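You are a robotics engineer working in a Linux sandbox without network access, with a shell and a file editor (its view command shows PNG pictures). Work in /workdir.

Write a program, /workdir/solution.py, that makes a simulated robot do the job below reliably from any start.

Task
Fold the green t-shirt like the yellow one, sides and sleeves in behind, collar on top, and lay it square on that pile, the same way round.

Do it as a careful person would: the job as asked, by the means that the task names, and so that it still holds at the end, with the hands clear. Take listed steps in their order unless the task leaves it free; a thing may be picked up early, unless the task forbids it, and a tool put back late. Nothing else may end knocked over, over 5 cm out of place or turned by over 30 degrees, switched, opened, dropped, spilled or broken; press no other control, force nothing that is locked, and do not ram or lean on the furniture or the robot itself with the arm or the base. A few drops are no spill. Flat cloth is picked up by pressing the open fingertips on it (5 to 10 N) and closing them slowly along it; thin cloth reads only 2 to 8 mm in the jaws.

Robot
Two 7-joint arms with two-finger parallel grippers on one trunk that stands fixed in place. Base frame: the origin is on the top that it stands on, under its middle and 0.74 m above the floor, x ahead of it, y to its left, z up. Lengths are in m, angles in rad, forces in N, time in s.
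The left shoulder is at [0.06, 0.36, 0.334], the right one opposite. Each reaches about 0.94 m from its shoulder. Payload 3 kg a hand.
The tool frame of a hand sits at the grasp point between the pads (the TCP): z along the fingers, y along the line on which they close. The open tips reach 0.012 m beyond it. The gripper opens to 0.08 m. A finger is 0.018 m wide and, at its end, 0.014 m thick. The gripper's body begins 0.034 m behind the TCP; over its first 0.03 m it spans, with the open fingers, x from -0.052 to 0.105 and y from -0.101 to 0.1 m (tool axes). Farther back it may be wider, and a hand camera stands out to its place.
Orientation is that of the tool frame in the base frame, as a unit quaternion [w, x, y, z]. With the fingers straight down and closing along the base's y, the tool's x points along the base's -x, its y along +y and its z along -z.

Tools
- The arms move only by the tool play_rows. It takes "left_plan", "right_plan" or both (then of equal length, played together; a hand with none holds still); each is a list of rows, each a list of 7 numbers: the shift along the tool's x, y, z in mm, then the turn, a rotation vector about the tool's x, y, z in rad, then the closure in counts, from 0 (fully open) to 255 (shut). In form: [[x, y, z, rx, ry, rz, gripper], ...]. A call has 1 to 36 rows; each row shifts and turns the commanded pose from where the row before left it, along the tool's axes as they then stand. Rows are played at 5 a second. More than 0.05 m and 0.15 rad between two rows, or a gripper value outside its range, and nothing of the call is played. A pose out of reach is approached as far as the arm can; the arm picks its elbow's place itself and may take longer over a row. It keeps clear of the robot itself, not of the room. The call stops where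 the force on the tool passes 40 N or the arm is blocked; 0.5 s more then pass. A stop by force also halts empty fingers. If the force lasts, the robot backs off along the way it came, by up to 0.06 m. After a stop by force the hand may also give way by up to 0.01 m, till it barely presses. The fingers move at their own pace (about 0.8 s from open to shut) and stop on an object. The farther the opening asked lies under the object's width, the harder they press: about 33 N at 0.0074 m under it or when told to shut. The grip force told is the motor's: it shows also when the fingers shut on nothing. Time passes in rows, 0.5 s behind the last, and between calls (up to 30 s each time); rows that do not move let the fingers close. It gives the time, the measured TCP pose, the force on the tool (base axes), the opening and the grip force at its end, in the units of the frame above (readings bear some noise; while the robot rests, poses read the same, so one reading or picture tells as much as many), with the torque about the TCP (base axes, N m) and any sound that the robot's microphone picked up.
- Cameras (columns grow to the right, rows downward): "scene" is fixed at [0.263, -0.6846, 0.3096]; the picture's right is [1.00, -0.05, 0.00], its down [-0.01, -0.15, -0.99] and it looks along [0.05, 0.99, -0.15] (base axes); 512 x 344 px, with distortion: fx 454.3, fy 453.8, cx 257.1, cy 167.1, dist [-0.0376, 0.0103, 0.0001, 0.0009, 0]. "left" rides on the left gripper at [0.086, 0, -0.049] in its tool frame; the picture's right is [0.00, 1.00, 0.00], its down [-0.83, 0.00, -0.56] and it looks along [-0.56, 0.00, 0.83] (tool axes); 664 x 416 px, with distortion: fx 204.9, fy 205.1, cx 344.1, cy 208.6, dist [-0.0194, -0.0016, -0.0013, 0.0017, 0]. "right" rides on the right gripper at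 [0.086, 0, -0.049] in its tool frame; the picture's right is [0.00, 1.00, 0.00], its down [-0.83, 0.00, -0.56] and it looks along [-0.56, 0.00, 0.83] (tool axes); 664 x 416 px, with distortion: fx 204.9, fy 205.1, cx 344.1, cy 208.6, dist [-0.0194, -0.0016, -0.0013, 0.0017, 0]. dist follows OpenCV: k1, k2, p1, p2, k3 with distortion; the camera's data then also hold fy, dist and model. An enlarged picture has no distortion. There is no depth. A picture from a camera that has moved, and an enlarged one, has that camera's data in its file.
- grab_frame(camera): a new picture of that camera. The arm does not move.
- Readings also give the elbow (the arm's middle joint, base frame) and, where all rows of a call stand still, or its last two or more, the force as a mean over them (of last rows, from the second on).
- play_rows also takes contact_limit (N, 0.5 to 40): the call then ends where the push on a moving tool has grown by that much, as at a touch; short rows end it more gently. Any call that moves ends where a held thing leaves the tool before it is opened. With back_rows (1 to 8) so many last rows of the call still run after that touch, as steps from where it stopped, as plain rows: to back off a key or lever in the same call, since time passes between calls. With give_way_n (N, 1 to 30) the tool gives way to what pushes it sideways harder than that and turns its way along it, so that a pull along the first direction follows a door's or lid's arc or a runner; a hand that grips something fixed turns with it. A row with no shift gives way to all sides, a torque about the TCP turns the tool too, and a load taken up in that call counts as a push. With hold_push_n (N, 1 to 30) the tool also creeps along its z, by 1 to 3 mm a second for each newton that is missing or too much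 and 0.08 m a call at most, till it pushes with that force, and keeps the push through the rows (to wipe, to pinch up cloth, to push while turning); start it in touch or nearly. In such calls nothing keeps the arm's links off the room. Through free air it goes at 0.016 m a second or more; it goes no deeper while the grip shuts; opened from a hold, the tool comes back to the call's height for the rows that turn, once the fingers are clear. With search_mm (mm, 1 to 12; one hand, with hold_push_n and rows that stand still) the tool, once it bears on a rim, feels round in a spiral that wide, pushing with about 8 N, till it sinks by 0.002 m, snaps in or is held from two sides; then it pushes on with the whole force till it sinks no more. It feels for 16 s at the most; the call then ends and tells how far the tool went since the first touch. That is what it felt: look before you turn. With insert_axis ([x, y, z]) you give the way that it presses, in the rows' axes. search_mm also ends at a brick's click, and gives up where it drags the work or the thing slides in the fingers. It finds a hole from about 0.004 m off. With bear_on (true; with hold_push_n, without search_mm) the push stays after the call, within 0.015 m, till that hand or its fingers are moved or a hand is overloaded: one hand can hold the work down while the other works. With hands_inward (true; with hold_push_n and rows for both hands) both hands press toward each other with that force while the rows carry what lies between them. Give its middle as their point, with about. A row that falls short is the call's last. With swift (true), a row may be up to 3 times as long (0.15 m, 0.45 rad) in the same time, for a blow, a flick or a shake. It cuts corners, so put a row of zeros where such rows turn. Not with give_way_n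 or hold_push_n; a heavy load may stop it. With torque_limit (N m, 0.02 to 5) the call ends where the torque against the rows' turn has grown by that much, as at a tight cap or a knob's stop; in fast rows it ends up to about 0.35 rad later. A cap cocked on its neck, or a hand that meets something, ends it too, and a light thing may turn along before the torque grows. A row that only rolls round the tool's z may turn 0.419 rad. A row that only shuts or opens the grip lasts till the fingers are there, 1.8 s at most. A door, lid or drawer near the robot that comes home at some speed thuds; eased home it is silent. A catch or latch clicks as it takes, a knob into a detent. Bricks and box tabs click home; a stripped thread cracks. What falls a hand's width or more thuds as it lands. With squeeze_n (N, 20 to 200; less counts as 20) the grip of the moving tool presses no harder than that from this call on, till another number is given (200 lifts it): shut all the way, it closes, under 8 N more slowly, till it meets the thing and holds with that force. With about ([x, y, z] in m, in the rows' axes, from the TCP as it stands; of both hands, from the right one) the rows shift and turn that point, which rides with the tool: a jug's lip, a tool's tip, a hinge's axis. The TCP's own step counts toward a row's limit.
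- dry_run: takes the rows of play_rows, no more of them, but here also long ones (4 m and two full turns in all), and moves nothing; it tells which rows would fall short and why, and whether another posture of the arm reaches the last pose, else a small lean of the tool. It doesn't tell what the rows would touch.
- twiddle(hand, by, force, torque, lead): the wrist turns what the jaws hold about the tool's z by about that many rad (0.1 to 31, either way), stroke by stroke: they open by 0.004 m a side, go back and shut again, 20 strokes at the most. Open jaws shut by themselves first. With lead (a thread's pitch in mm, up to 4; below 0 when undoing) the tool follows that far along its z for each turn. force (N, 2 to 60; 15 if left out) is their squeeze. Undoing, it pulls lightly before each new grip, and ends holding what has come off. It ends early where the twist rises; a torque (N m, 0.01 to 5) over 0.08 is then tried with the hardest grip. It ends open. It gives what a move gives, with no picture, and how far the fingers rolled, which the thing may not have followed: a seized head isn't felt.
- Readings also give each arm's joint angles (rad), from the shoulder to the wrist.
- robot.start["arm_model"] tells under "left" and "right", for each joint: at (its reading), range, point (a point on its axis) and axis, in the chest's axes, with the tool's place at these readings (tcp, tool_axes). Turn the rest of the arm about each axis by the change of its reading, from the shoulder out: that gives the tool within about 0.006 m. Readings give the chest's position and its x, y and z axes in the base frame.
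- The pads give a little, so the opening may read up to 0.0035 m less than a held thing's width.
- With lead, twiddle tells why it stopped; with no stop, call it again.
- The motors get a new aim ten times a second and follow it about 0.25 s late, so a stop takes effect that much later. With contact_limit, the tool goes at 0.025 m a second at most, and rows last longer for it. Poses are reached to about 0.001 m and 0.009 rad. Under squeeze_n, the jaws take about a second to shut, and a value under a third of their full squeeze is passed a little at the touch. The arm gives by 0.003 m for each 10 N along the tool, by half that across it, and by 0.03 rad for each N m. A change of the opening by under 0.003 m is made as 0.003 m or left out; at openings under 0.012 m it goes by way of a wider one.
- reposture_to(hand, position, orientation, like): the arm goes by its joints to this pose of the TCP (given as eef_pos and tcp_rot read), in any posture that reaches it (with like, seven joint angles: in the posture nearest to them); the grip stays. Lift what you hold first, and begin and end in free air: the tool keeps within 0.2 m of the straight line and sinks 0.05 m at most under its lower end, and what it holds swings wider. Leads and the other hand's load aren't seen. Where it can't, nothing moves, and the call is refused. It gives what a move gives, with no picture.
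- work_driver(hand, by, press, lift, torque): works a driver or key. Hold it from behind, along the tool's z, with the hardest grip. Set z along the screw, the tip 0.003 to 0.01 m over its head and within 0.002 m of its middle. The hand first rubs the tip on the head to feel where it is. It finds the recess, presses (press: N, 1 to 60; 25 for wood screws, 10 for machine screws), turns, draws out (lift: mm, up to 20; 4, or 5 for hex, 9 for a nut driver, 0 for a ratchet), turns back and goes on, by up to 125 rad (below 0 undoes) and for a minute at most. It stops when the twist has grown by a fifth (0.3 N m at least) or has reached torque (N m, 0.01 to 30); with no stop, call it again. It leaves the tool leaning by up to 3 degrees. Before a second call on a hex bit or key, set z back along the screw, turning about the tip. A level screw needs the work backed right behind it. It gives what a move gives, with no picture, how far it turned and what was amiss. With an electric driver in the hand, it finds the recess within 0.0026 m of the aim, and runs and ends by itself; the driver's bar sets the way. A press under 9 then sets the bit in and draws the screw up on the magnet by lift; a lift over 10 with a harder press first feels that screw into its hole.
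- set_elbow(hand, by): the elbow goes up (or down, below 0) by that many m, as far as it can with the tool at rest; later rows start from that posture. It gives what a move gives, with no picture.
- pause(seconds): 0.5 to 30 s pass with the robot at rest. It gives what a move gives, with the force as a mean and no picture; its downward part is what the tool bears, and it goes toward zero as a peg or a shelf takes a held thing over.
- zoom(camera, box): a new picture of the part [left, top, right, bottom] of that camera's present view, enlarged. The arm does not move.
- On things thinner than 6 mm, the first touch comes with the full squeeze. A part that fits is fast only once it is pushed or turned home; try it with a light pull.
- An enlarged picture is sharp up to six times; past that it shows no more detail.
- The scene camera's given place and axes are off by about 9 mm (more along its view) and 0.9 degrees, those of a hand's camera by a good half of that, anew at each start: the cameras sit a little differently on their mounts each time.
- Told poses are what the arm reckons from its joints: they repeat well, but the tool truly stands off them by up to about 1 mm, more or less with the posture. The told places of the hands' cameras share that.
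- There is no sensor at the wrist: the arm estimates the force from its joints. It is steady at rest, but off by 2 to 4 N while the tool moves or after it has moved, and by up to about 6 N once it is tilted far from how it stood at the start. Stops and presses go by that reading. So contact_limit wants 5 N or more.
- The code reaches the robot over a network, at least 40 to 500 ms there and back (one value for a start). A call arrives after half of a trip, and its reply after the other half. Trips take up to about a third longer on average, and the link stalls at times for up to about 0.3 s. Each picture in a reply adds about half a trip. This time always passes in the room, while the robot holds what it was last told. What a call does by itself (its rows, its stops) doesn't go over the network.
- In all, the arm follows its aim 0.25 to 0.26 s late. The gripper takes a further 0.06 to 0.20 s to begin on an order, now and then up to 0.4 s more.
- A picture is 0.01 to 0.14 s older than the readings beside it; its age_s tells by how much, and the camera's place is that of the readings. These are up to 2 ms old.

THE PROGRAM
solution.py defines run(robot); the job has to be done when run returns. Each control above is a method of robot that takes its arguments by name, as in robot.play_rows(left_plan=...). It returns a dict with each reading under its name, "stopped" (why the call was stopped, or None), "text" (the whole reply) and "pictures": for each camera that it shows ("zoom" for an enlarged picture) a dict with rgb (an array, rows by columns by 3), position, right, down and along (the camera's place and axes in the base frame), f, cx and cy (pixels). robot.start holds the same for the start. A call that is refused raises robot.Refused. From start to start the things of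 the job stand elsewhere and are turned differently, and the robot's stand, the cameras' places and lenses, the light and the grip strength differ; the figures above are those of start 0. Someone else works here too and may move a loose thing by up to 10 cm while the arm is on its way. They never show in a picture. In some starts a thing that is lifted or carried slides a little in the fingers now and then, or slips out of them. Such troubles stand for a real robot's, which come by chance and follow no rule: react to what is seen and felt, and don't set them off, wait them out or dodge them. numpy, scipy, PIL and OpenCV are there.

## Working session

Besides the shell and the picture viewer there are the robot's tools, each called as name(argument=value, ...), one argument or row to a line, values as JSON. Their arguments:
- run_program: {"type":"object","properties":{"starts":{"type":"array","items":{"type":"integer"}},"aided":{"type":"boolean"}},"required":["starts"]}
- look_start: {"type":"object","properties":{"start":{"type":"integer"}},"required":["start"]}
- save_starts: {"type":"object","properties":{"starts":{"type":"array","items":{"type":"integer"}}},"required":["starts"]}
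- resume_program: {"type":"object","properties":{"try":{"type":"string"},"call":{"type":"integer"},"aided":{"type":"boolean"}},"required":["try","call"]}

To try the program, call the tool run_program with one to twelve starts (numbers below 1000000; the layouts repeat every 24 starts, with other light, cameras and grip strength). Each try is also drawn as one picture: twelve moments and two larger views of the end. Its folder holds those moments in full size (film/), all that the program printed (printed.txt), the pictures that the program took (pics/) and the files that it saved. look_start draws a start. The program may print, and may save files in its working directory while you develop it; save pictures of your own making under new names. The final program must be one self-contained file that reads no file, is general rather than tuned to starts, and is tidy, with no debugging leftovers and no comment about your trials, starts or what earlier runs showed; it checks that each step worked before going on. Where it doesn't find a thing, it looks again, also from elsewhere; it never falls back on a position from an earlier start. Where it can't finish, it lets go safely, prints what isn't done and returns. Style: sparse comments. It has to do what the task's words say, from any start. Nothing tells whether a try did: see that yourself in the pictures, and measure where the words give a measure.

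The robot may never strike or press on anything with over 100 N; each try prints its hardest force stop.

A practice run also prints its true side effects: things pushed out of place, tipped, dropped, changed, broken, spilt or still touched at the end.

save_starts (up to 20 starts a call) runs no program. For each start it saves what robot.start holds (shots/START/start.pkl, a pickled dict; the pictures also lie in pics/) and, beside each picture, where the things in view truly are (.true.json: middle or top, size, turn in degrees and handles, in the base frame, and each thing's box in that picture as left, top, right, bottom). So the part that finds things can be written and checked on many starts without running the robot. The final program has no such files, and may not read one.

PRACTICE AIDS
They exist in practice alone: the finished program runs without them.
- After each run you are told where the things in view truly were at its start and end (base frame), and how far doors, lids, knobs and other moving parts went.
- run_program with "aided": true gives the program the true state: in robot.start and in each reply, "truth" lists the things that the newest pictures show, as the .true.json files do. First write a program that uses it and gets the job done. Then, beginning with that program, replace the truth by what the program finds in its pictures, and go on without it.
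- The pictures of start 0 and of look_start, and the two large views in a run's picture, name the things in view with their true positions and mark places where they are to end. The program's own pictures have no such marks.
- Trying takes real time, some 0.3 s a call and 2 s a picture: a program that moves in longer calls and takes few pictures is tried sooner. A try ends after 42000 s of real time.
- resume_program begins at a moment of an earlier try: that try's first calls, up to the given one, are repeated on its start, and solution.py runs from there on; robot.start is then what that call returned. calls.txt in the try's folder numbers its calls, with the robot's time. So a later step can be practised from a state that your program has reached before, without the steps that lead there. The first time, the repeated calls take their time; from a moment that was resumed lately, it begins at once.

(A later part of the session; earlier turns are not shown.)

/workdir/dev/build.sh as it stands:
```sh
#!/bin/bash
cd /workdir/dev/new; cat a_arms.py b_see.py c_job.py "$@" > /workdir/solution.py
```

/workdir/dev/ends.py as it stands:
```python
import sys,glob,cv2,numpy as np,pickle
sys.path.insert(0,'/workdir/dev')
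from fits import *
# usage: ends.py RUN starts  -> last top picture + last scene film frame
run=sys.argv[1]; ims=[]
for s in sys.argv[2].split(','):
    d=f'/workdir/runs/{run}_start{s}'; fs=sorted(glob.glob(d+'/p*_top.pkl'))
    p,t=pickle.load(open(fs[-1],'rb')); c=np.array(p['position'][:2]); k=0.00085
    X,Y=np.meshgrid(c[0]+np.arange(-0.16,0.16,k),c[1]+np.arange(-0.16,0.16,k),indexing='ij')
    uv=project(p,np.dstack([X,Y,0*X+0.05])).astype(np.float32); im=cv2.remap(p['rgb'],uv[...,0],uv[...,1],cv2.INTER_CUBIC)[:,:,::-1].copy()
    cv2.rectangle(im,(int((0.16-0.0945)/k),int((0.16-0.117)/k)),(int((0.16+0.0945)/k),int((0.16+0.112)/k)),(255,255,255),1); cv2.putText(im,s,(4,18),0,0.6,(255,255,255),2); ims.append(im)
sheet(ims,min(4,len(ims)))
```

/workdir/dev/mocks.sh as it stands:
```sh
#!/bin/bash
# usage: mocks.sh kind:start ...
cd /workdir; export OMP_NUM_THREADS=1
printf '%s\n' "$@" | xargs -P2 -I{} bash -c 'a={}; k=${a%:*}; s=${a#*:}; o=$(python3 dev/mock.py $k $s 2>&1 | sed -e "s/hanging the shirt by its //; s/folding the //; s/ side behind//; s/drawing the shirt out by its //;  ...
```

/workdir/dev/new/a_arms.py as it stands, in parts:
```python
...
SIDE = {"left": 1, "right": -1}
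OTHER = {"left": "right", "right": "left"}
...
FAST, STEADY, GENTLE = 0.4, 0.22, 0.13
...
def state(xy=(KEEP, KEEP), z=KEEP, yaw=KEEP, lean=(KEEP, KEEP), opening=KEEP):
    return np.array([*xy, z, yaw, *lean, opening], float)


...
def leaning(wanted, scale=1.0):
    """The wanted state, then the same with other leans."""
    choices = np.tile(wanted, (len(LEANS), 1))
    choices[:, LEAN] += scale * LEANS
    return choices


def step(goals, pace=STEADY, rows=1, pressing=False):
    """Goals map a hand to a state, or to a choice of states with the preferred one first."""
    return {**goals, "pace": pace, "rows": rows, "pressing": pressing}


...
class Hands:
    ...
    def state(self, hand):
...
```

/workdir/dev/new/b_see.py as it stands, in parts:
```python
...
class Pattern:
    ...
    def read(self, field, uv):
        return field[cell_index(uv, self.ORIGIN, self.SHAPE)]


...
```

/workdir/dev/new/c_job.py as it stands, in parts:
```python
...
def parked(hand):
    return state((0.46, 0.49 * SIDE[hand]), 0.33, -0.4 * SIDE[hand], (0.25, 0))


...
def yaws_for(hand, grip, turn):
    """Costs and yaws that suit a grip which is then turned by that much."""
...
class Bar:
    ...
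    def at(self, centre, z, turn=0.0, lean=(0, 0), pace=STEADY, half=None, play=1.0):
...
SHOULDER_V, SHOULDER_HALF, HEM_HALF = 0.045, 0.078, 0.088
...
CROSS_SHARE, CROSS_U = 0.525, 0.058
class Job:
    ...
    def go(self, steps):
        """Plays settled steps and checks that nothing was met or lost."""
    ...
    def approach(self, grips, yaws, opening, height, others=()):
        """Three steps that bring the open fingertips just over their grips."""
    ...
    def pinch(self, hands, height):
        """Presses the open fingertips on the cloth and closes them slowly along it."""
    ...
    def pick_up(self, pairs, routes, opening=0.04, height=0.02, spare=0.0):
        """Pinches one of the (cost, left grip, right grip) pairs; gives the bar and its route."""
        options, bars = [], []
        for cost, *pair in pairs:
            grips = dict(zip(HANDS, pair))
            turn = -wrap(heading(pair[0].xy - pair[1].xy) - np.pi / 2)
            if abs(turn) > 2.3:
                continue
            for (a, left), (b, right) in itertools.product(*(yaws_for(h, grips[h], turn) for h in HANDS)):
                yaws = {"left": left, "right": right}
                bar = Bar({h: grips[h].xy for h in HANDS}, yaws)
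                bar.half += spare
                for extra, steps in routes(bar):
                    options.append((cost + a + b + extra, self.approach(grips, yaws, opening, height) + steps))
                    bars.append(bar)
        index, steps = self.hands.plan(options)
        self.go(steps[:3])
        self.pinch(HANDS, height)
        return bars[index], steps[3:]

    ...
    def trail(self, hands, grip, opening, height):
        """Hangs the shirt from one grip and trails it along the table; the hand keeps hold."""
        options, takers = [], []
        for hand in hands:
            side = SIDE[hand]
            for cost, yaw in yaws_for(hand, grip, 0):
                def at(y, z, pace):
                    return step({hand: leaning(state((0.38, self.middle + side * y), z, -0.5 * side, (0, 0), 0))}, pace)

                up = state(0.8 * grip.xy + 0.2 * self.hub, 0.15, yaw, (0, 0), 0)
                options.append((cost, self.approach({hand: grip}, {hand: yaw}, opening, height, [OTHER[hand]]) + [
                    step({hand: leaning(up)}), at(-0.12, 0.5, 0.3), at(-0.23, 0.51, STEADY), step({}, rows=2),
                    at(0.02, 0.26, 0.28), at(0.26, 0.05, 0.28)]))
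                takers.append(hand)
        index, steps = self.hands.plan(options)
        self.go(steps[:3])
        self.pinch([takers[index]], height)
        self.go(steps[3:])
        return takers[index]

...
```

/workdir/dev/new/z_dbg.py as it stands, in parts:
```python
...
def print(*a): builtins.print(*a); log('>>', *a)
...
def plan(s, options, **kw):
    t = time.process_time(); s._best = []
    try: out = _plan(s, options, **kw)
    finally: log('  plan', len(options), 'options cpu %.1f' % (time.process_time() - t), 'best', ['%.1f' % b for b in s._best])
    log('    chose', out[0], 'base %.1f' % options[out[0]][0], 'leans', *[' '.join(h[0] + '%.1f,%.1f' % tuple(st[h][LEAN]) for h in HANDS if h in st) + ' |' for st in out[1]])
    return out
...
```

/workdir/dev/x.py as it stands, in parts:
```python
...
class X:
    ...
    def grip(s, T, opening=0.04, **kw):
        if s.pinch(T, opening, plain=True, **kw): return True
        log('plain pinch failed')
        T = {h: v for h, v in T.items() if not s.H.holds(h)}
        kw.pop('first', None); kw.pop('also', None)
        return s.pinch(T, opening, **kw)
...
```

```bash
cd /workdir; python3 - <<'E'
p='dev/new/c_job.py'; s=open(p).read()
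old=s[s.index("        options, takers = [], []\n"):s.index("        index, steps = self.hands.plan(options)\n        self.go(steps[:3])\n        self.pinch([takers")]
new='''        def at(hand, y, z, pace):
            xy = (0.38, self.middle + SIDE[hand] * y)
            return step({hand: leaning(state(xy, z, -0.5 * SIDE[hand], (0, 0), 0))}, pace)

        options, takers = [], []
        for hand, back in itertools.product(hands, (0.23, 0.19, 0.15)):
            other = OTHER[hand]
            for cost, yaw in yaws_for(hand, grip, 0):
                up = state(0.8 * grip.xy + 0.2 * self.hub, 0.15, yaw, (0, 0), 0)
                steps = self.approach({hand: grip}, {hand: yaw}, opening, height, [other]) + [
                    step({hand: leaning(up), other: leaning(parked(other))}), at(hand, 0.11 - back, 0.5, 0.3),
                    {**at(hand, -back, 0.51, STEADY), other: leaning(parked(other))}, step({}, rows=2),
                    at(hand, 0.135 - back / 2, 0.26, 0.28), at(hand, 0.26, 0.05, 0.28)]
                options.append((cost + 50 * (0.23 - back), steps))
                takers.append(hand)
'''
s=s.replace(old,new)
open(p,'w').write(s)
E
dev/build.sh z_dbg.py; dev/mocks.sh heap:9 hemfar:13 heap:11 heap:17 | cut -c1-300;  for s in 9 13 11 17; do echo == $s; grep -A4 "tip_grip" runs/m_start$s/log.txt | grep -E "plan|chose|failed"| head -8 | cut -c1-220; done
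```

```text
== hemfar:13: hem;tips;top;hem;first;second;pile;edges [-0.006 -0.016 -0.    -0.008] size [-0.013 -0.031] collar 0.003 0.00 23;not done: it is not the size of the others; its collar is not in the middle on top;start 13 sim 224 real 32 ;
  find_pile [0.321 0.335] a 0.000 h 0.046 size 0.232 0.198 err [ 0.016 -0.009  0.014] front 0.516
   infeasible:  repos 2
== heap:9: tips;top;tips;top;tips;top;tips;top;not done: the shirt is not folded and not on the pile;start 9 sim 352 real 52 ;
  find_pile [0.321 0.334] a 0.001 h 0.046 size 0.224 0.188 err [-0.001  0.004 -0.006] front 0.516
   infeasible:  repos 4
== heap:11: tips;top;2 hem;top;hem;tips;top;tips;top;not done: the shirt is not folded and not on the pile;start 11 sim 385 real 57 ;
  find_pile [0.323 0.334] a 0.000 h 0.046 size 0.236 0.198 err [-0.008 -0.     0.018] front 0.518
   infeasible:  repos 4
== heap:17: tips;top;tips;top;hem;top;not done: the shirt is not folded and not on the pile;start 17 sim 307 real 45 ;
  find_pile [0.322 0.335] a 0.000 h 0.046 size 0.229 0.194 err [-0.001 -0.006  0.001] front 0.518
   infeasible:  repos 2
== 9
  plan 36 options cpu 0.7 best ['0.4']
    chose 20 base 0.0 leans l0.2,0.0 r0.0,0.0 | r0.0,0.0 | r0.0,0.0 | l0.2,0.0 r0.0,0.0 | r0.0,0.0 | l0.2,0.0 r0.0,0.0 |  | r0.0,0.0 | r0.2,0.2 |
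  plan 18 options cpu 0.4 best ['0.9']
    chose 2 base 0.0 leans l0.2,0.0 r0.2,0.0 | l0.1,-0.0 | l0.0,-0.0 | l0.0,0.0 r0.2,0.0 | l0.0,0.0 | l0.0,0.2 r0.8,-0.2 |  | l0.0,0.0 | l-0.2,-0.2 |
  plan 6 options cpu 0.1 best ['2.2']
    chose 2 base 0.0 leans r0.2,0.0 | r0.2,0.1 | r0.2,0.1 |
  plan 30 options cpu 0.5 best ['0.8']
    chose 17 base 0.4 leans l0.0,0.0 r0.2,0.0 | l0.0,-0.0 r0.0,0.1 | l0.0,-0.0 r0.0,0.1 | l0.0,0.0 r0.2,0.0 | l0.0,0.0 r0.0,0.0 | l0.0,0.0 r0.0,0.0 |
== 13
  plan 36 options cpu 0.3 best ['1.4']
    chose 2 base 0.0 leans l0.2,0.0 r0.2,0.0 | l0.0,-0.0 | l0.0,-0.0 | l0.0,0.0 r0.2,0.0 | l0.0,0.0 | l-0.2,0.2 r0.8,-0.2 |  | l0.0,0.0 | l-0.2,-0.2 |
  plan 18 options cpu 0.4 best ['1.9']
    chose 2 base 0.0 leans l0.2,0.0 r0.2,0.0 | r0.2,-0.1 | r0.1,-0.0 | l0.2,0.0 r0.2,0.0 | r0.0,0.0 | l0.2,0.0 r0.0,0.0 |  | r0.0,0.0 | r0.2,0.2 |
  plan 6 options cpu 0.1 best ['4.6']
    chose 2 base 0.0 leans l0.2,0.0 | l0.1,-0.0 | l0.0,-0.0 |
  plan 30 options cpu 0.4 best ['0.7']
    chose 14 base 0.4 leans l0.2,0.0 r0.0,0.0 | l-0.0,0.1 r0.1,0.1 | l-0.0,0.1 r0.0,0.0 | l0.0,0.2 r0.0,0.0 | l0.0,0.0 r0.0,0.0 | l0.0,0.0 r0.0,0.0 |
== 11
  plan 36 options cpu 0.8 best ['0.5']
    chose 20 base 0.0 leans l0.2,0.0 r0.2,0.0 | r0.1,-0.1 | r-0.0,0.0 | l0.2,0.0 r0.0,0.0 | r0.0,0.0 | l0.2,0.0 r0.0,0.0 |  | r0.0,0.0 | r0.5,0.0 |
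  plan 18 options cpu 0.4 best ['1.3']
    chose 2 base 0.0 leans l0.2,0.0 r0.2,0.0 | l0.1,-0.0 | l0.0,-0.0 | l0.0,0.0 r0.2,0.0 | l0.0,0.0 | l0.0,0.5 r0.8,-0.2 |  | l0.0,0.2 | l-0.2,-0.2 |
  plan 6 options cpu 0.1 best ['1.7']
    chose 3 base 0.0 leans r0.2,0.0 | r0.4,-0.0 | r0.2,-0.0 |
  plan 30 options cpu 0.4 best ['0.6']
    chose 14 base 0.3 leans l0.2,0.0 r0.0,0.0 | l-0.0,-0.0 r0.1,0.0 | l-0.0,-0.0 r0.0,0.0 | l0.0,0.0 r0.0,0.0 | l0.0,0.0 r0.0,0.0 | l0.0,0.0 r0.0,0.0 |
== 17
  plan 33 options cpu 0.7 best ['0.4']
    chose 17 base 0.0 leans l0.2,0.0 r0.0,0.0 | r-0.0,0.0 | r-0.0,0.0 | l0.2,0.0 r0.0,0.0 | r0.0,0.0 | l0.2,0.0 r0.0,0.0 |  | r0.0,0.0 | r0.2,0.2 |
  plan 18 options cpu 0.4 best ['1.0']
    chose 2 base 0.0 leans l0.2,0.0 r0.2,0.0 | l-0.0,-0.0 | l-0.0,-0.0 | l0.0,0.0 r0.2,0.0 | l0.0,0.0 | l-0.2,0.2 r0.8,-0.2 |  | l0.0,0.0 | l-0.2,-0.2 |
  plan 18 options cpu 0.5 best ['1.7']
    chose 2 base 0.0 leans l0.2,0.0 r0.2,0.0 | r0.0,0.0 | r0.0,0.0 | l0.2,0.0 r0.0,0.0 | r0.0,0.0 | l0.2,0.0 r0.0,0.0 |  | r0.0,0.0 | r0.2,0.2 |
  plan 18 options cpu 0.4 best ['1.1']
    chose 2 base 0.0 leans l0.2,0.0 r0.2,0.0 | l0.0,-0.0 | l0.0,-0.0 | l0.0,0.0 r0.2,0.0 | l0.0,0.0 | l-0.2,0.2 r0.8,-0.2 |  | l0.0,0.0 | l-0.2,-0.2 |
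```

```bash
cd /workdir; for s in 9 11; do echo == $s; grep -E "fit |>>|open_diag|draw_out" runs/m_start$s/log.txt | cut -c1-110 | head -24; done; echo; echo real; for s in 5 9 11; do echo == $s;  grep -E "fit |>>" runs/018_start$s/log.txt | cut -c1-110 | head -24; done
```

```text
== 9
  fit A0.028 p0.09 q0.19 t0.00 s0.35 h0.37 c0.00 [0.044 0.284] -0.61 len 0.397 spans [  0   0   0 132 160 158 
>> drawing the shirt out by its tips
  draw_out {'left': 0.022872125136648977, 'right': 0.008800136558874691}
  fit A0.059 p0.61 q0.41 t0.56 s0.20 h0.05 c0.65 [ 0.387 -0.258] 1.26 len 0.259 spans [57 49 40 35 32 30 25 17
  open_diagonally -0.63 ['0.006', '0.013']
>> hanging the shirt by its top
  fit A0.059 p0.67 q0.38 t0.47 s0.16 h0.00 c0.42 [ 0.455 -0.212] 2.36 len 0.413 spans [53 46 34 27 23 13  8  7
>> drawing the shirt out by its tips
  draw_out {'left': 0.02149391707366358, 'right': 0.023282870857725534}
  fit A0.056 p0.37 q0.32 t0.43 s0.36 h0.07 c0.00 [ 0.351 -0.254] 1.04 len 0.194 spans [102  83  63  48  36  20
  open_diagonally 0.63 ['0.008', '0.023']
>> hanging the shirt by its top
  fit A0.058 p0.41 q0.30 t0.40 s0.37 h0.00 c0.00 [ 0.115 -0.135] 0.31 len 0.230 spans [112 116 107  82  50  41
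>> drawing the shirt out by its tips
  draw_out {'left': 0.01184670461254749, 'right': 0.0050298264071232885}
  fit A0.063 p0.01 q0.36 t0.90 s0.37 h0.00 c0.00 [0.305 0.078] -0.77 len 0.229 spans [164 162 159 158 154 144 
  open_diagonally -0.63 ['0.024', '0.009']
>> hanging the shirt by its top
  fit A0.057 p0.00 q0.27 t0.00 s0.47 h0.59 c0.00 [0.279 0.203] -1.53 len 0.403 spans [141 159 160 164 160 159 
>> drawing the shirt out by its tips
  draw_out {'right': 0.00775613879647328, 'left': 0.011757552832726963}
  fit A0.074 p0.01 q0.44 t0.97 s0.44 h0.03 c0.00 [0.282 0.096] -0.78 len 0.220 spans [179 199 219 230 224 216 
  open_diagonally -0.63 ['0.008', '0.011']
>> hanging the shirt by its top
== 11
  fit A0.019 p0.04 q0.18 t0.00 s0.37 h0.25 c0.00 [0.536 0.123] -2.00 len 0.000 spans [  0   0   0   0   0   0 
>> drawing the shirt out by its tips
  draw_out {'left': 0.011020356994906494, 'right': 0.01582312027439815}
  fit A0.074 p0.00 q0.39 t0.95 s0.37 h0.06 c0.00 [ 0.318 -0.244] 0.90 len 0.242 spans [144 128 115  96  83  78
  open_diagonally 0.63 ['0.011', '0.010']
>> hanging the shirt by its top
  fit A0.087 p0.00 q0.44 t0.00 s0.62 h0.92 c0.00 [0.322 0.192] -1.58 len 0.412 spans [  0 156 138 135 128 134 
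>> hanging the shirt by its hem
  fit A0.081 p0.77 q0.64 t0.00 s0.48 h0.83 c0.00 [0.415 0.198] -1.66 len 0.413 spans [  0 200 193 150 154 156 
>> hanging the shirt by its hem
  fit A0.099 p0.91 q0.74 t0.95 s0.40 h0.02 c0.85 [ 0.5  -0.09] -3.16 len 0.386 spans [159 170 165 155 146 147 
>> hanging the shirt by its top
  fit A0.097 p0.00 q0.45 t0.01 s0.65 h0.89 c0.00 [ 0.078 -0.117] 0.11 len 0.414 spans [114 116 126 131 134 136
>> hanging the shirt by its hem
  fit A0.096 p0.93 q0.64 t0.03 s0.77 h0.00 c0.01 [ 0.56  -0.065] -3.14 len 0.368 spans [168 168 164 161 150 15
>> drawing the shirt out by its tips
  draw_out {'right': 0.016495989580403186, 'left': 0.005971986041727068}
  fit A0.061 p0.40 q0.45 t0.96 s0.24 h0.00 c0.00 [ 0.308 -0.198] 0.72 len 0.191 spans [160 139 112  75  50  33
  open_diagonally -0.63 ['0.050', '0.008']
>> hanging the shirt by its top
  fit A0.051 p0.88 q0.48 t0.00 s0.35 h0.00 c0.00 [ 0.284 -0.283] 1.56 len 0.255 spans [167 154 131 113  91  74
>> drawing the shirt out by its tips
  draw_out {'left': 0.018823554387113597, 'right': 0.010601626764032463}
  fit A0.073 p0.94 q0.69 t0.90 s0.39 h0.01 c0.93 [ 0.309 -0.238] 0.93 len 0.253 spans [130 121 113 101  92  76

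real
== 5
  fit A0.035 p0.19 q0.15 t0.00 s0.26 h0.32 c0.00 [0.071 0.276] -0.54 len 0.378 spans [  0   0   0  65 153 148 
>> drawing the shirt out by its tips
  fit A0.112 p1.24 q0.65 t0.91 s0.46 h0.00 c0.80 [0.247 0.143] -0.71 len 0.315 spans [218 249 243 226 212 167 
>> hanging the shirt by its top
  fit A0.116 p0.23 q0.40 t0.05 s0.76 h0.94 c0.00 [ 0.09  -0.015] 0.03 len 0.414 spans [174 175 142 150 157 163
>> hanging the shirt by its hem
  fit A0.139 p1.28 q0.70 t0.66 s0.55 h0.96 c0.62 [0.119 0.013] -0.01 len 0.409 spans [199 192 188 169 169 171 
>> folding the first side behind
  fit A0.119 p1.29 q0.39 t0.80 s0.49 h0.03 c0.83 [ 0.419 -0.236] 1.59 len 0.446 spans [89 88 89 90 91 94 94 95
>> folding the second side behind
  fit A0.073 p1.31 q0.33 t0.28 s0.17 h0.31 c0.70 [ 0.415 -0.233] 1.57 len 0.441 spans [85 85 85 84 82 84 84 86
>> folding the shirt across and onto the pile
>> setback: a move was cut short
  fit A0.035 p0.71 q0.30 t0.00 s0.17 h0.00 c0.00 [ 0.211 -0.1  ] 0.58 len 0.310 spans [  0   0 -30  84 100  94
>> drawing the shirt out by its tips
  fit A0.099 p0.00 q0.33 t0.00 s0.53 h0.99 c0.00 [ 0.616 -0.022] 3.06 len 0.416 spans [   0 -166  237  232  17
>> hanging the shirt by its top
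>> not done: the shirt is not folded and not on the pile
== 9
  fit A0.035 p0.17 q0.15 t0.00 s0.25 h0.35 c0.00 [ 0.386 -0.339] 2.30 len 0.415 spans [  0   0   0  94 122 161
>> drawing the shirt out by its tips
>> setback: the arms cannot get there
  fit A0.048 p0.48 q0.32 t0.39 s0.26 h0.00 c0.00 [ 0.377 -0.379] 2.00 len 0.280 spans [149 169 162 130 130 128
>> drawing the shirt out by its tips
>> setback: the arms cannot get there
  fit A0.051 p1.14 q0.41 t0.43 s0.11 h0.00 c0.67 [ 0.334 -0.125] -0.80 len 0.206 spans [136 140 139 146 155 16
>> drawing the shirt out by its tips
>> setback: the arms cannot get there
  fit A0.063 p0.28 q0.26 t0.17 s0.32 h0.24 c0.00 [ 0.271 -0.353] 1.11 len 0.381 spans [121 128 118 107 106  78
>> drawing the shirt out by its tips
  fit A0.084 p0.00 q0.32 t0.73 s0.43 h0.16 c0.00 [ 0.289 -0.222] 0.86 len 0.282 spans [200 197 142 125 104  81
>> hanging the shirt by its top
  fit A0.135 p0.00 q0.34 t0.86 s0.64 h0.27 c0.00 [ 0.374 -0.265] 1.88 len 0.397 spans [194 208 217 213 164 150
>> hanging the shirt by its top
>> setback: a move was cut short
  fit A0.136 p0.00 q0.34 t0.85 s0.64 h0.27 c0.00 [ 0.372 -0.264] 1.88 len 0.396 spans [196 210 219 215 166 153
>> hanging the shirt by its top
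>> setback: a move was cut short
  fit A0.136 p0.00 q0.35 t0.87 s0.64 h0.26 c0.00 [ 0.377 -0.263] 1.89 len 0.397 spans [194 208 217 211 164 150
>> hanging the shirt by its top
>> setback: a move was cut short
  fit A0.135 p0.00 q0.34 t0.84 s0.64 h0.27 c0.00 [ 0.372 -0.264] 1.88 len 0.396 spans [196 209 219 215 166 153
>> hanging the shirt by its top
== 11
  fit A0.032 p0.17 q0.16 t0.00 s0.23 h0.36 c0.00 [ 0.398 -0.425] 1.97 len 0.404 spans [  0   0   0  64 123 154
>> drawing the shirt out by its tips
>> setback: a move was cut short
  fit A0.046 p0.15 q0.24 t0.00 s0.44 h0.36 c0.00 [0.476 0.059] -1.55 len 0.000 spans [136 152 165 175 186 194 
>> drawing the shirt out by its tips
>> setback: a move was cut short
  fit A0.043 p0.00 q0.27 t0.00 s0.41 h0.65 c0.00 [ 0.077 -0.319] 0.41 len 0.421 spans [  0   0   0 136 153 158
>> drawing the shirt out by its tips
>> setback: a move was cut short
  fit A0.039 p0.00 q0.22 t0.00 s0.40 h0.36 c0.00 [0.307 0.13 ] -1.04 len 0.394 spans [  0   0  79 137 157 161 
>> drawing the shirt out by its tips
>> setback: a move was cut short
  fit A0.035 p0.00 q0.22 t0.00 s0.45 h0.25 c0.00 [0.487 0.063] -1.61 len 0.301 spans [114 141 148 158 151 160 
>> drawing the shirt out by its tips
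>> setback: a move was cut short
>> not done: the shirt is not folded and not on the pile
```

```bash
cd /workdir; ls runs/018_start1 runs/018_start1/film | tr '\n' ' '; python3 -c "
import cv2
im=cv2.imread('runs/018_start1/film.png'); print(im.shape)
h=im.shape[0]; cv2.imwrite('tmp/a.png',im[int(h*0.55):])"
```

```text
runs/018_start1: calls.txt film film.png log.txt p01_wide.pkl p02_top.pkl p03_top.pkl p04_top.pkl p05_top.pkl p06_top.pkl p07_scene.pkl p08_top.pkl p09_top.pkl p10_scene.pkl p11_top.pkl p12_top.pkl p13_top.pkl p14_top.pkl p15_top.pkl pics printed.txt solution.py  runs/018_start1/film: 00_0s.png 01_17s.png 02_30s.png 03_52s.png 04_74s.png 05_90s.png 06_104s.png 07_131s.png 08_162s.png 09_198s.png 10_223s.png 11_268s.png (1000, 1280, 3)
```

View /workdir/tmp/a.png

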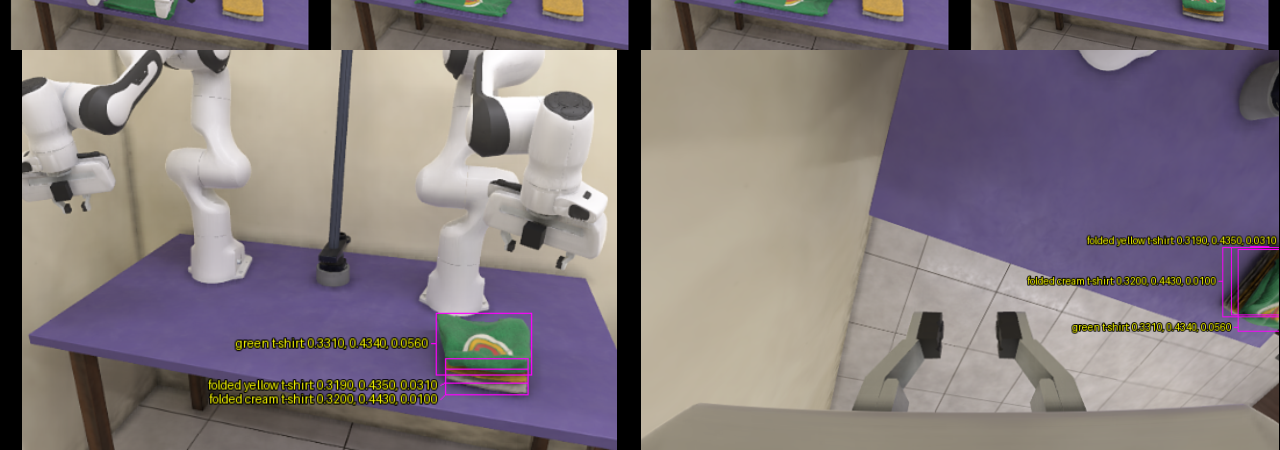

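```bash
cd /workdir; cat >> dev/new/z_dbg.py <<'E'
if START in (8, 12, 13): CROSS_U = 0.052
if START in (15, 16, 17): SHOULDER_HALF, HEM_HALF = 0.073, 0.09
E
dev/build.sh z_dbg.py; dev/mocks.sh near:8 far:15 | cut -c1-200; rm -rf dev/v20; cp -r dev/new dev/v20
```

```text
== far:15: first;second;pile;edges [ 0.002 -0.028  0.026  0.002] size [ 0.021 -0.033] collar 0.012 0.53 33;not done: it is not square on the pile; it is not the size of the others;start 15 sim 89 real
  find_pile [0.321 0.435] a 0.000 h 0.046 size 0.232 0.196 err [0.004 0.007 0.009] front 0.520
   infeasible:  repos 0
== near:8: first;second;pile;edges [ 0.006 -0.024 -0.006  0.   ] size [-0.007 -0.031] collar -0.003 0.88 0;not done: it is not square on the pile; it is not the size of the others;start 8 sim 95 real 
  find_pile [0.321 0.435] a -0.000 h 0.046 size 0.227 0.190 err [ 0.007  0.008 -0.005] front 0.518
   infeasible:  repos 2
```

run_program(
  starts=[5,6,7,8,9,11,12,13,14,15,16,17],
  aided=true,
)

```text
start 5: the program ran to its end; ended at 318 s after 118 calls; force stops 8, the hardest at 65 N; side effects: none; picture: runs/020_start5/film.png
truly, at the start (base frame, m): green t-shirt middle [0.297, 0.069, 0.022], its own corners (two of the hem, then the upper outer ends) [[0.344, 0.099, 0.003], [0.294, 0.063, 0.002], [0.256, 0.126, 0.001], [0.356, -0.039, 0.002]], the middle of its top edge [0.256, 0.028, 0.002], 22% lying open; folded yellow t-shirt middle [0.319, 0.435, 0.031], turned 91.0 degrees; folded cream t-shirt middle [0.32, 0.443, 0.01], turned 89.0 degrees
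truly, at the end (base frame, m): green t-shirt middle [0.32, 0.015, 0.004], its own corners (two of the hem, then the upper outer ends) [[0.146, -0.169, 0.007], [0.338, 0.009, 0.015], [0.543, 0.02, -0.056], [0.143, 0.17, 0.002]], the middle of its top edge [0.386, 0.179, 0.002], 74% lying open; folded yellow t-shirt middle [0.319, 0.435, 0.031], turned 91.0 degrees; folded cream t-shirt middle [0.32, 0.443, 0.01], turned 89.0 degrees
drawing the shirt out by its tips
hanging the shirt by its top
hanging the shirt by its hem
folding the first side behind
folding the second side behind
drawing the shirt out by its tips
hanging the shirt by its top
not done: the shirt is not folded and not on the pile

start 6: the program ran to its end; ended at 243 s after 91 calls; force stops 4, the hardest at 60 N; side effects: none; picture: runs/020_start6/film.png
truly, at the start (base frame, m): green t-shirt middle [0.277, 0.017, 0.022], its own corners (two of the hem, then the upper outer ends) [[0.32, 0.053, 0.003], [0.274, 0.011, 0.002], [0.23, 0.069, 0.001], [0.348, -0.083, 0.002]], the middle of its top edge [0.241, -0.028, 0.002], 22% lying open; folded yellow t-shirt middle [0.319, 0.435, 0.031], turned 91.0 degrees; folded cream t-shirt middle [0.32, 0.443, 0.01], turned 89.0 degrees
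truly, at the end (base frame, m): green t-shirt middle [0.341, 0.437, 0.059], its own corners (two of the hem, then the upper outer ends) [[0.248, 0.368, 0.046], [0.264, 0.486, 0.046], [0.304, 0.416, 0.055], [0.305, 0.487, 0.07]], the middle of its top edge [0.225, 0.424, 0.043], 27% lying open; folded yellow t-shirt middle [0.319, 0.435, 0.031], turned 91.0 degrees; folded cream t-shirt middle [0.32, 0.443, 0.01], turned 89.0 degrees
drawing the shirt out by its tips
hanging the shirt by its top
hanging the shirt by its hem
folding the first side behind
folding the second side behind
folding the shirt across and onto the pile
edges [0.013 0.    0.006 0.009] size [0.012 0.002] collar -0.004 0.87 0
done: the shirt lies folded on the pile

start 7: the program ran to its end; ended at 236 s after 89 calls; force stops 2, the hardest at 52 N; side effects: none; picture: runs/020_start7/film.png
truly, at the start (base frame, m): green t-shirt middle [0.251, 0.119, 0.022], its own corners (two of the hem, then the upper outer ends) [[0.301, 0.144, 0.003], [0.247, 0.113, 0.002], [0.216, 0.18, 0.001], [0.299, 0.006, 0.002]], the middle of its top edge [0.206, 0.083, 0.002], 22% lying open; folded yellow t-shirt middle [0.319, 0.535, 0.031], turned 91.0 degrees; folded cream t-shirt middle [0.319, 0.544, 0.01], turned 89.0 degrees
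truly, at the end (base frame, m): green t-shirt middle [0.333, 0.529, 0.061], its own corners (two of the hem, then the upper outer ends) [[0.283, 0.478, 0.052], [0.238, 0.57, 0.046], [0.277, 0.518, 0.047], [0.277, 0.532, 0.072]], the middle of its top edge [0.228, 0.506, 0.043], 27% lying open; folded yellow t-shirt middle [0.319, 0.535, 0.031], turned 91.0 degrees; folded cream t-shirt middle [0.319, 0.543, 0.01], turned 89.0 degrees
drawing the shirt out by its tips
hanging the shirt by its top
hanging the shirt by its hem
folding the first side behind
folding the second side behind
folding the shirt across and onto the pile
edges [ 0.017  0.009 -0.002  0.012] size [0.008 0.014] collar -0.020 0.77 0
done: the shirt lies folded on the pile

start 8: the program ran to its end; ended at 327 s after 118 calls; force stops 6, the hardest at 58 N; side effects: none; picture: runs/020_start8/film.png
truly, at the start (base frame, m): green t-shirt middle [0.313, 0.056, 0.022], its own corners (two of the hem, then the upper outer ends) [[0.368, 0.061, 0.003], [0.307, 0.052, 0.002], [0.303, 0.126, 0.001], [0.315, -0.067, 0.002]], the middle of its top edge [0.258, 0.039, 0.002], 22% lying open; folded yellow t-shirt middle [0.319, 0.435, 0.031], turned 91.0 degrees; folded cream t-shirt middle [0.32, 0.443, 0.01], turned 89.0 degrees
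truly, at the end (base frame, m): green t-shirt middle [0.336, 0.437, 0.063], its own corners (two of the hem, then the upper outer ends) [[0.269, 0.388, 0.055], [0.272, 0.526, 0.055], [0.304, 0.397, 0.08], [0.283, 0.464, 0.051]], the middle of its top edge [0.231, 0.433, 0.046], 24% lying open; folded yellow t-shirt middle [0.319, 0.435, 0.031], turned 91.0 degrees; folded cream t-shirt middle [0.32, 0.443, 0.01], turned 89.0 degrees
drawing the shirt out by its tips
hanging the shirt by its top
hanging the shirt by its hem
folding the first side behind
the arms cannot get there
hanging the shirt by its top
hanging the shirt by its hem
folding the first side behind
folding the second side behind
folding the shirt across and onto the pile
edges [ 0.    -0.006  0.006  0.002] size [-0.001 -0.011] collar 0.002 0.86 0
done: the shirt lies folded on the pile

start 9: the program ran to its end; ended at 208 s after 91 calls; force stops 0; side effects: none; picture: runs/020_start9/film.png
truly, at the start (base frame, m): green t-shirt middle [0.22, -0.069, 0.022], its own corners (two of the hem, then the upper outer ends) [[0.264, -0.035, 0.003], [0.217, -0.076, 0.002], [0.174, -0.016, 0.001], [0.288, -0.172, 0.002]], the middle of its top edge [0.183, -0.114, 0.002], 22% lying open
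truly, at the end (base frame, m): green t-shirt middle [0.381, -0.031, 0.011], its own corners (two of the hem, then the upper outer ends) [[0.359, 0.239, 0.017], [0.366, -0.038, 0.02], [0.262, -0.209, 0.003], [0.395, -0.029, 0.001]], the middle of its top edge [0.461, -0.17, 0.002], 43% lying open; folded yellow t-shirt middle [0.317, 0.335, 0.031], turned 91.0 degrees; folded cream t-shirt middle [0.313, 0.359, 0.01], turned 89.0 degrees
drawing the shirt out by its tips
setback: the arms cannot get there
drawing the shirt out by its tips
setback: a pinch caught no cloth
drawing the shirt out by its tips
setback: a pinch caught no cloth
drawing the shirt out by its tips
setback: the arms cannot get there
drawing the shirt out by its tips
setback: a pinch caught no cloth
drawing the shirt out by its tips
setback: a pinch caught no cloth
drawing the shirt out by its tips
setback: the arms cannot get there
drawing the shirt out by its tips
setback: the arms cannot get there
drawing the shirt out by its tips
setback: the arms cannot get there
drawing the shirt out by its tips
setback: the arms cannot get there
drawing the shirt out by its tips
setback: the arms cannot get there
drawing the shirt out by its tips
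setback: the arms cannot get there
not done: the shirt is not folded and not on the pile

start 11: the program ran to its end; ended at 283 s after 91 calls; force stops 2, the hardest at 53 N; side effects: none; picture: runs/020_start11/film.png
truly, at the start (base frame, m): green t-shirt middle [0.323, -0.104, 0.022], its own corners (two of the hem, then the upper outer ends) [[0.376, -0.086, 0.003], [0.319, -0.11, 0.002], [0.296, -0.04, 0.001], [0.356, -0.223, 0.001]], the middle of its top edge [0.274, -0.135, 0.002], 22% lying open
truly, at the end (base frame, m): green t-shirt middle [0.328, 0.339, 0.057], its own corners (two of the hem, then the upper outer ends) [[0.238, 0.271, 0.048], [0.241, 0.425, 0.05], [0.279, 0.328, 0.047], [0.294, 0.362, 0.07]], the middle of its top edge [0.219, 0.32, 0.043], 27% lying open; folded yellow t-shirt middle [0.319, 0.335, 0.031], turned 91.0 degrees; folded cream t-shirt middle [0.319, 0.344, 0.01], turned 89.0 degrees
drawing the shirt out by its tips
hanging the shirt by its top
hanging the shirt by its hem
folding the first side behind
folding the second side behind
folding the shirt across and onto the pile
edges [0.006 0.008 0.017 0.   ] size [0.016 0.001] collar -0.019 0.91 0
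done: the shirt lies folded on the pile

start 12: the program ran to its end; ended at 267 s after 98 calls; force stops 3, the hardest at 59 N; side effects: none; picture: runs/020_start12/film.png
truly, at the start (base frame, m): green t-shirt middle [0.288, 0.069, 0.022], its own corners (two of the hem, then the upper outer ends) [[0.337, 0.095, 0.003], [0.284, 0.063, 0.002], [0.252, 0.13, 0.001], [0.337, -0.044, 0.002]], the middle of its top edge [0.244, 0.032, 0.002], 22% lying open; folded yellow t-shirt middle [0.319, 0.435, 0.031], turned 91.0 degrees; folded cream t-shirt middle [0.32, 0.443, 0.01], turned 89.0 degrees
truly, at the end (base frame, m): green t-shirt middle [0.33, 0.442, 0.055], its own corners (two of the hem, then the upper outer ends) [[0.245, 0.4, 0.049], [0.243, 0.552, 0.032], [0.273, 0.419, 0.05], [0.292, 0.473, 0.055]], the middle of its top edge [0.217, 0.428, 0.045], 29% lying open; folded yellow t-shirt middle [0.319, 0.435, 0.031], turned 91.0 degrees; folded cream t-shirt middle [0.319, 0.443, 0.01], turned 89.0 degrees
drawing the shirt out by its tips
hanging the shirt by its top
hanging the shirt by its hem
folding the first side behind
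folding the second side behind
folding the shirt across and onto the pile
edges [-0.002  0.007  0.025  0.001] size [0.016 0.002] collar -0.017 0.85 0
done: the shirt lies folded on the pile

start 13: the program ran to its end; ended at 261 s after 88 calls; force stops 2, the hardest at 66 N; side effects: none; picture: runs/020_start13/film.png
truly, at the start (base frame, m): green t-shirt middle [0.276, -0.068, 0.022], its own corners (two of the hem, then the upper outer ends) [[0.316, -0.03, 0.003], [0.274, -0.075, 0.002], [0.225, -0.02, 0.001], [0.355, -0.162, 0.002]], the middle of its top edge [0.244, -0.116, 0.002], 22% lying open
truly, at the end (base frame, m): green t-shirt middle [0.324, 0.341, 0.056], its own corners (two of the hem, then the upper outer ends) [[0.253, 0.31, 0.048], [0.226, 0.417, 0.05], [0.26, 0.322, 0.057], [0.262, 0.381, 0.069]], the middle of its top edge [0.221, 0.338, 0.045], 27% lying open; folded yellow t-shirt middle [0.319, 0.335, 0.031], turned 91.0 degrees; folded cream t-shirt middle [0.32, 0.343, 0.01], turned 89.0 degrees
drawing the shirt out by its tips
hanging the shirt by its top
hanging the shirt by its hem
folding the first side behind
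folding the second side behind
folding the shirt across and onto the pile
edges [0.001 0.001 0.021 0.   ] size [ 0.015 -0.006] collar -0.002 0.78 0
done: the shirt lies folded on the pile

start 14: the program ran to its end; ended at 391 s after 135 calls; force stops 0; side effects: none; picture: runs/020_start14/film.png
truly, at the start (base frame, m): green t-shirt middle [0.294, 0.079, 0.022], its own corners (two of the hem, then the upper outer ends) [[0.341, 0.108, 0.003], [0.291, 0.073, 0.002], [0.253, 0.136, 0.001], [0.352, -0.03, 0.002]], the middle of its top edge [0.253, 0.038, 0.002], 22% lying open; folded yellow t-shirt middle [0.319, 0.435, 0.031], turned 91.0 degrees; folded cream t-shirt middle [0.32, 0.443, 0.01], turned 89.0 degrees
truly, at the end (base frame, m): green t-shirt middle [0.258, -0.032, 0.01], its own corners (two of the hem, then the upper outer ends) [[0.128, 0.127, 0.002], [0.109, -0.016, 0.005], [0.459, -0.072, 0.038], [0.121, -0.148, 0.001]], the middle of its top edge [0.369, -0.157, 0.002], 57% lying open; folded yellow t-shirt middle [0.319, 0.435, 0.031], turned 91.0 degrees; folded cream t-shirt middle [0.32, 0.443, 0.01], turned 89.0 degrees
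drawing the shirt out by its tips
hanging the shirt by its top
hanging the shirt by its hem
folding the first side behind
the arms cannot get there
hanging the shirt by its top
the arms cannot get there
hanging the shirt by its hem
folding the first side behind
folding the second side behind
drawing the shirt out by its tips
hanging the shirt by its top
not done: the shirt is not folded and not on the pile

start 15: the program ran to its end; ended at 280 s after 103 calls; force stops 0; side effects: none; picture: runs/020_start15/film.png
truly, at the start (base frame, m): green t-shirt middle [0.253, 0.066, 0.022], its own corners (two of the hem, then the upper outer ends) [[0.306, 0.082, 0.003], [0.248, 0.061, 0.002], [0.229, 0.132, 0.001], [0.28, -0.054, 0.002]], the middle of its top edge [0.202, 0.038, 0.002], 22% lying open; folded yellow t-shirt middle [0.319, 0.435, 0.031], turned 91.0 degrees; folded cream t-shirt middle [0.32, 0.443, 0.01], turned 89.0 degrees
truly, at the end (base frame, m): green t-shirt middle [0.347, 0.447, 0.064], its own corners (two of the hem, then the upper outer ends) [[0.313, 0.437, 0.043], [0.299, 0.526, 0.043], [0.312, 0.404, 0.051], [0.296, 0.461, 0.057]], the middle of its top edge [0.211, 0.447, 0.043], 29% lying open; folded yellow t-shirt middle [0.319, 0.435, 0.031], turned 91.0 degrees; folded cream t-shirt middle [0.32, 0.443, 0.01], turned 89.0 degrees
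drawing the shirt out by its tips
hanging the shirt by its top
hanging the shirt by its hem
folding the first side behind
the arms cannot get there
hanging the shirt by its top
the arms cannot get there
hanging the shirt by its hem
folding the first side behind
folding the second side behind
folding the shirt across and onto the pile
edges [0.002 0.007 0.014 0.017] size [0.01  0.017] collar 0.009 0.88 0
done: the shirt lies folded on the pile

start 16: the program ran to its end; ended at 369 s after 128 calls; force stops 0; side effects: none; picture: runs/020_start16/film.png
truly, at the start (base frame, m): green t-shirt middle [0.217, 0.079, 0.022], its own corners (two of the hem, then the upper outer ends) [[0.268, 0.101, 0.003], [0.212, 0.074, 0.002], [0.186, 0.142, 0.001], [0.257, -0.037, 0.002]], the middle of its top edge [0.17, 0.046, 0.002], 22% lying open; folded yellow t-shirt middle [0.319, 0.435, 0.031], turned 91.0 degrees; folded cream t-shirt middle [0.32, 0.443, 0.01], turned 89.0 degrees
truly, at the end (base frame, m): green t-shirt middle [0.269, 0.012, 0.01], its own corners (two of the hem, then the upper outer ends) [[0.479, -0.14, 0.007], [0.45, 0.175, 0.002], [0.144, 0.174, 0.001], [0.132, -0.147, 0.001]], the middle of its top edge [0.174, 0.023, 0.002], 68% lying open; folded yellow t-shirt middle [0.319, 0.435, 0.031], turned 91.0 degrees; folded cream t-shirt middle [0.32, 0.443, 0.01], turned 89.0 degrees
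drawing the shirt out by its tips
hanging the shirt by its top
hanging the shirt by its hem
folding the first side behind
the arms cannot get there
hanging the shirt by its top
hanging the shirt by its hem
folding the first side behind
drawing the shirt out by its tips
hanging the shirt by its top
not done: the shirt is not folded and not on the pile

start 17: the program ran to its end; ended at 90 s after 50 calls; force stops 0; side effects: none; picture: runs/020_start17/film.png
truly, at the start (base frame, m): green t-shirt middle [0.254, -0.037, 0.022], its own corners (two of the hem, then the upper outer ends) [[0.31, -0.034, 0.003], [0.248, -0.041, 0.002], [0.247, 0.033, 0.001], [0.253, -0.16, 0.002]], the middle of its top edge [0.199, -0.052, 0.002], 22% lying open
truly, at the end (base frame, m): green t-shirt middle [0.254, -0.037, 0.022], its own corners (two of the hem, then the upper outer ends) [[0.31, -0.034, 0.003], [0.248, -0.041, 0.002], [0.247, 0.033, 0.001], [0.253, -0.16, 0.002]], the middle of its top edge [0.199, -0.052, 0.002], 22% lying open; folded yellow t-shirt middle [0.319, 0.335, 0.031], turned 91.0 degrees; folded cream t-shirt middle [0.32, 0.343, 0.01], turned 89.0 degrees
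setback: the yellow shirt is not in view
setback: the yellow shirt is not in view
setback: the yellow shirt is not in view
setback: the yellow shirt is not in view
setback: the yellow shirt is not in view
setback: the yellow shirt is not in view
setback: the yellow shirt is not in view
setback: the yellow shirt is not in view
setback: the yellow shirt is not in view
setback: the yellow shirt is not in view
setback: the yellow shirt is not in view
setback: the yellow shirt is not in view
not done: the shirt is not folded and not on the pile
```

```bash
cd /workdir; python3 dev/ends.py 020 6,7,8,11,12,13,15
```

```text
(no output)
```

View /workdir/tmp/a.png

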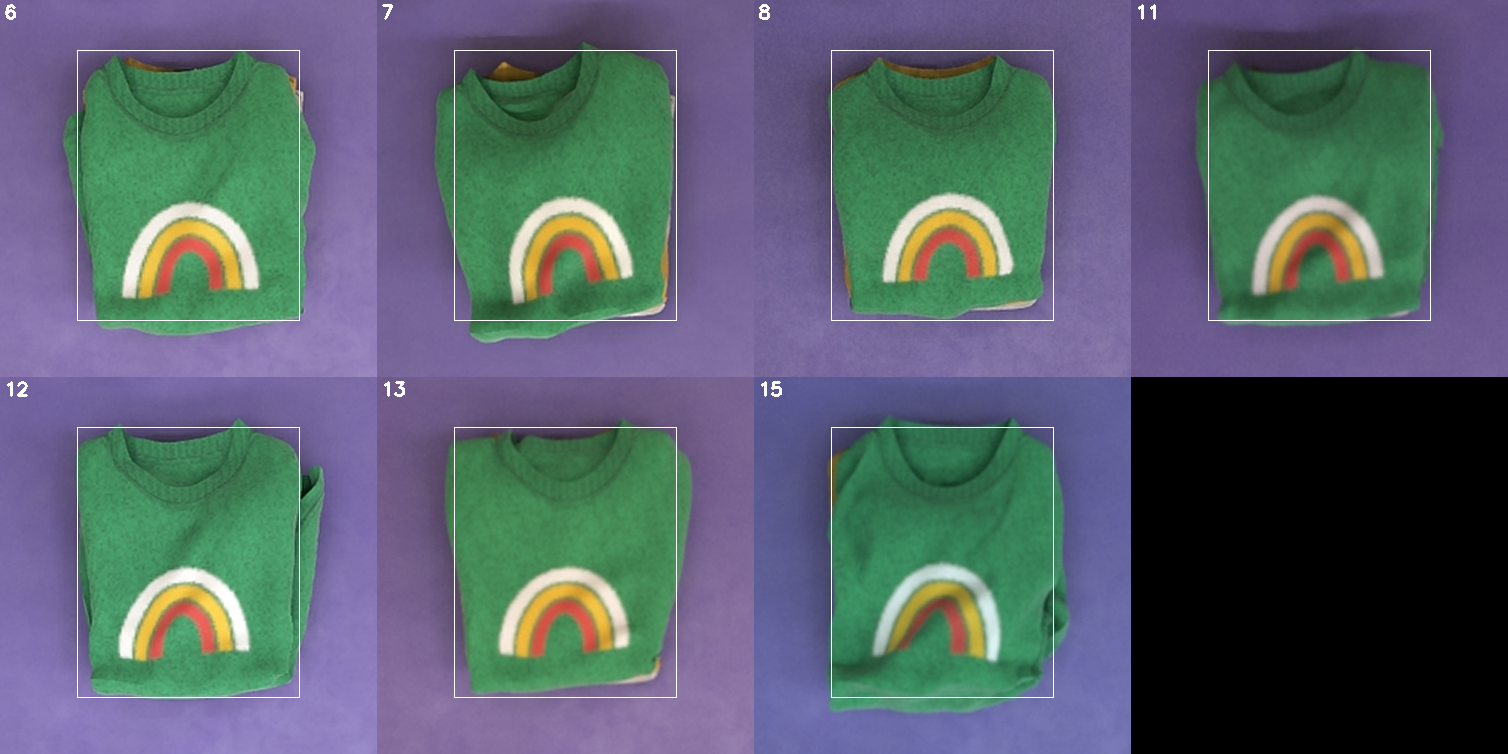

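```bash
cd /workdir; head -12 runs/020_start17/log.txt | cut -c1-200; python3 - <<'E'
import pickle,cv2,numpy as np,glob
ims=[]
for f in sorted(glob.glob('runs/020_start17/p0[1-4]_*.pkl')):
    p,t=pickle.load(open(f,'rb')); im=p['rgb'][:,:,::-1]; ims.append(cv2.resize(im,(664,416))); print(f,p['rgb'].shape)
cv2.imwrite('tmp/a.png',np.vstack([np.hstack(ims[:2]),np.hstack(ims[2:4])]))
E
```

```text
  plan 5 options cpu 0.1 best ['0.2']
    chose 0 base 0.0 leans l0.6,0.0 r0.2,0.0 |  |
  t=1.7 real=6 play n=4 l:[ 0.394 -0.     0.462] w=0.0802 F=[1.9 1.3 1.2] q=[0.46 0.07 0.21 1.64 0.36 1.89 0.7 ] r:[ 0.46 -0.49  0.33] w=0.0802 F=[1.4 1.  1.4] q=[-0.09 -0.24 -0.18  2.3  -0.11  1.32 -
pic 1 wide {'own_corners': [[0.31, -0.034, 0.003], [0.248, -0.041, 0.002], [0.247, 0.033, 0.001], [0.253, -0.16, 0.002]], 'neck': [0.199, -0.052, 0.002], 'lies_open': 0.22, 'corners': [[0.144, -0.027,
  plan 5 options cpu 0.1 best ['3.5']
    chose 1 base 1.0 leans l0.2,0.0 | l0.4,-0.4 |
  t=5.3 real=19 play n=10 l:[0.226 0.657 0.5  ] w=0.0802 F=[ 0.6 -1.9  1.5] q=[ 0.34 -0.98 -0.59  2.29 -0.99  2.07 -1.04]
pic 2 top {'own_corners': [[0.31, -0.034, 0.003], [0.248, -0.041, 0.002], [0.247, 0.033, 0.001], [0.253, -0.16, 0.002]], 'neck': [0.199, -0.052, 0.002], 'lies_open': 0.22, 'corners': [[0.144, -0.027, 
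>> setback: the yellow shirt is not in view
  plan 5 options cpu 0.1 best ['1.3']
    chose 0 base 0.0 leans l0.6,0.0 |  |
  t=8.7 real=33 play n=9 l:[ 0.392 -0.     0.459] w=0.0802 F=[2.1 0.6 1.7] q=[0.48 0.07 0.19 1.65 0.36 1.89 0.7 ]
runs/020_start17/p01_wide.pkl (416, 664, 3)
runs/020_start17/p02_top.pkl (415, 664, 3)
runs/020_start17/p03_wide.pkl (416, 664, 3)
runs/020_start17/p04_top.pkl (415, 664, 3)
```

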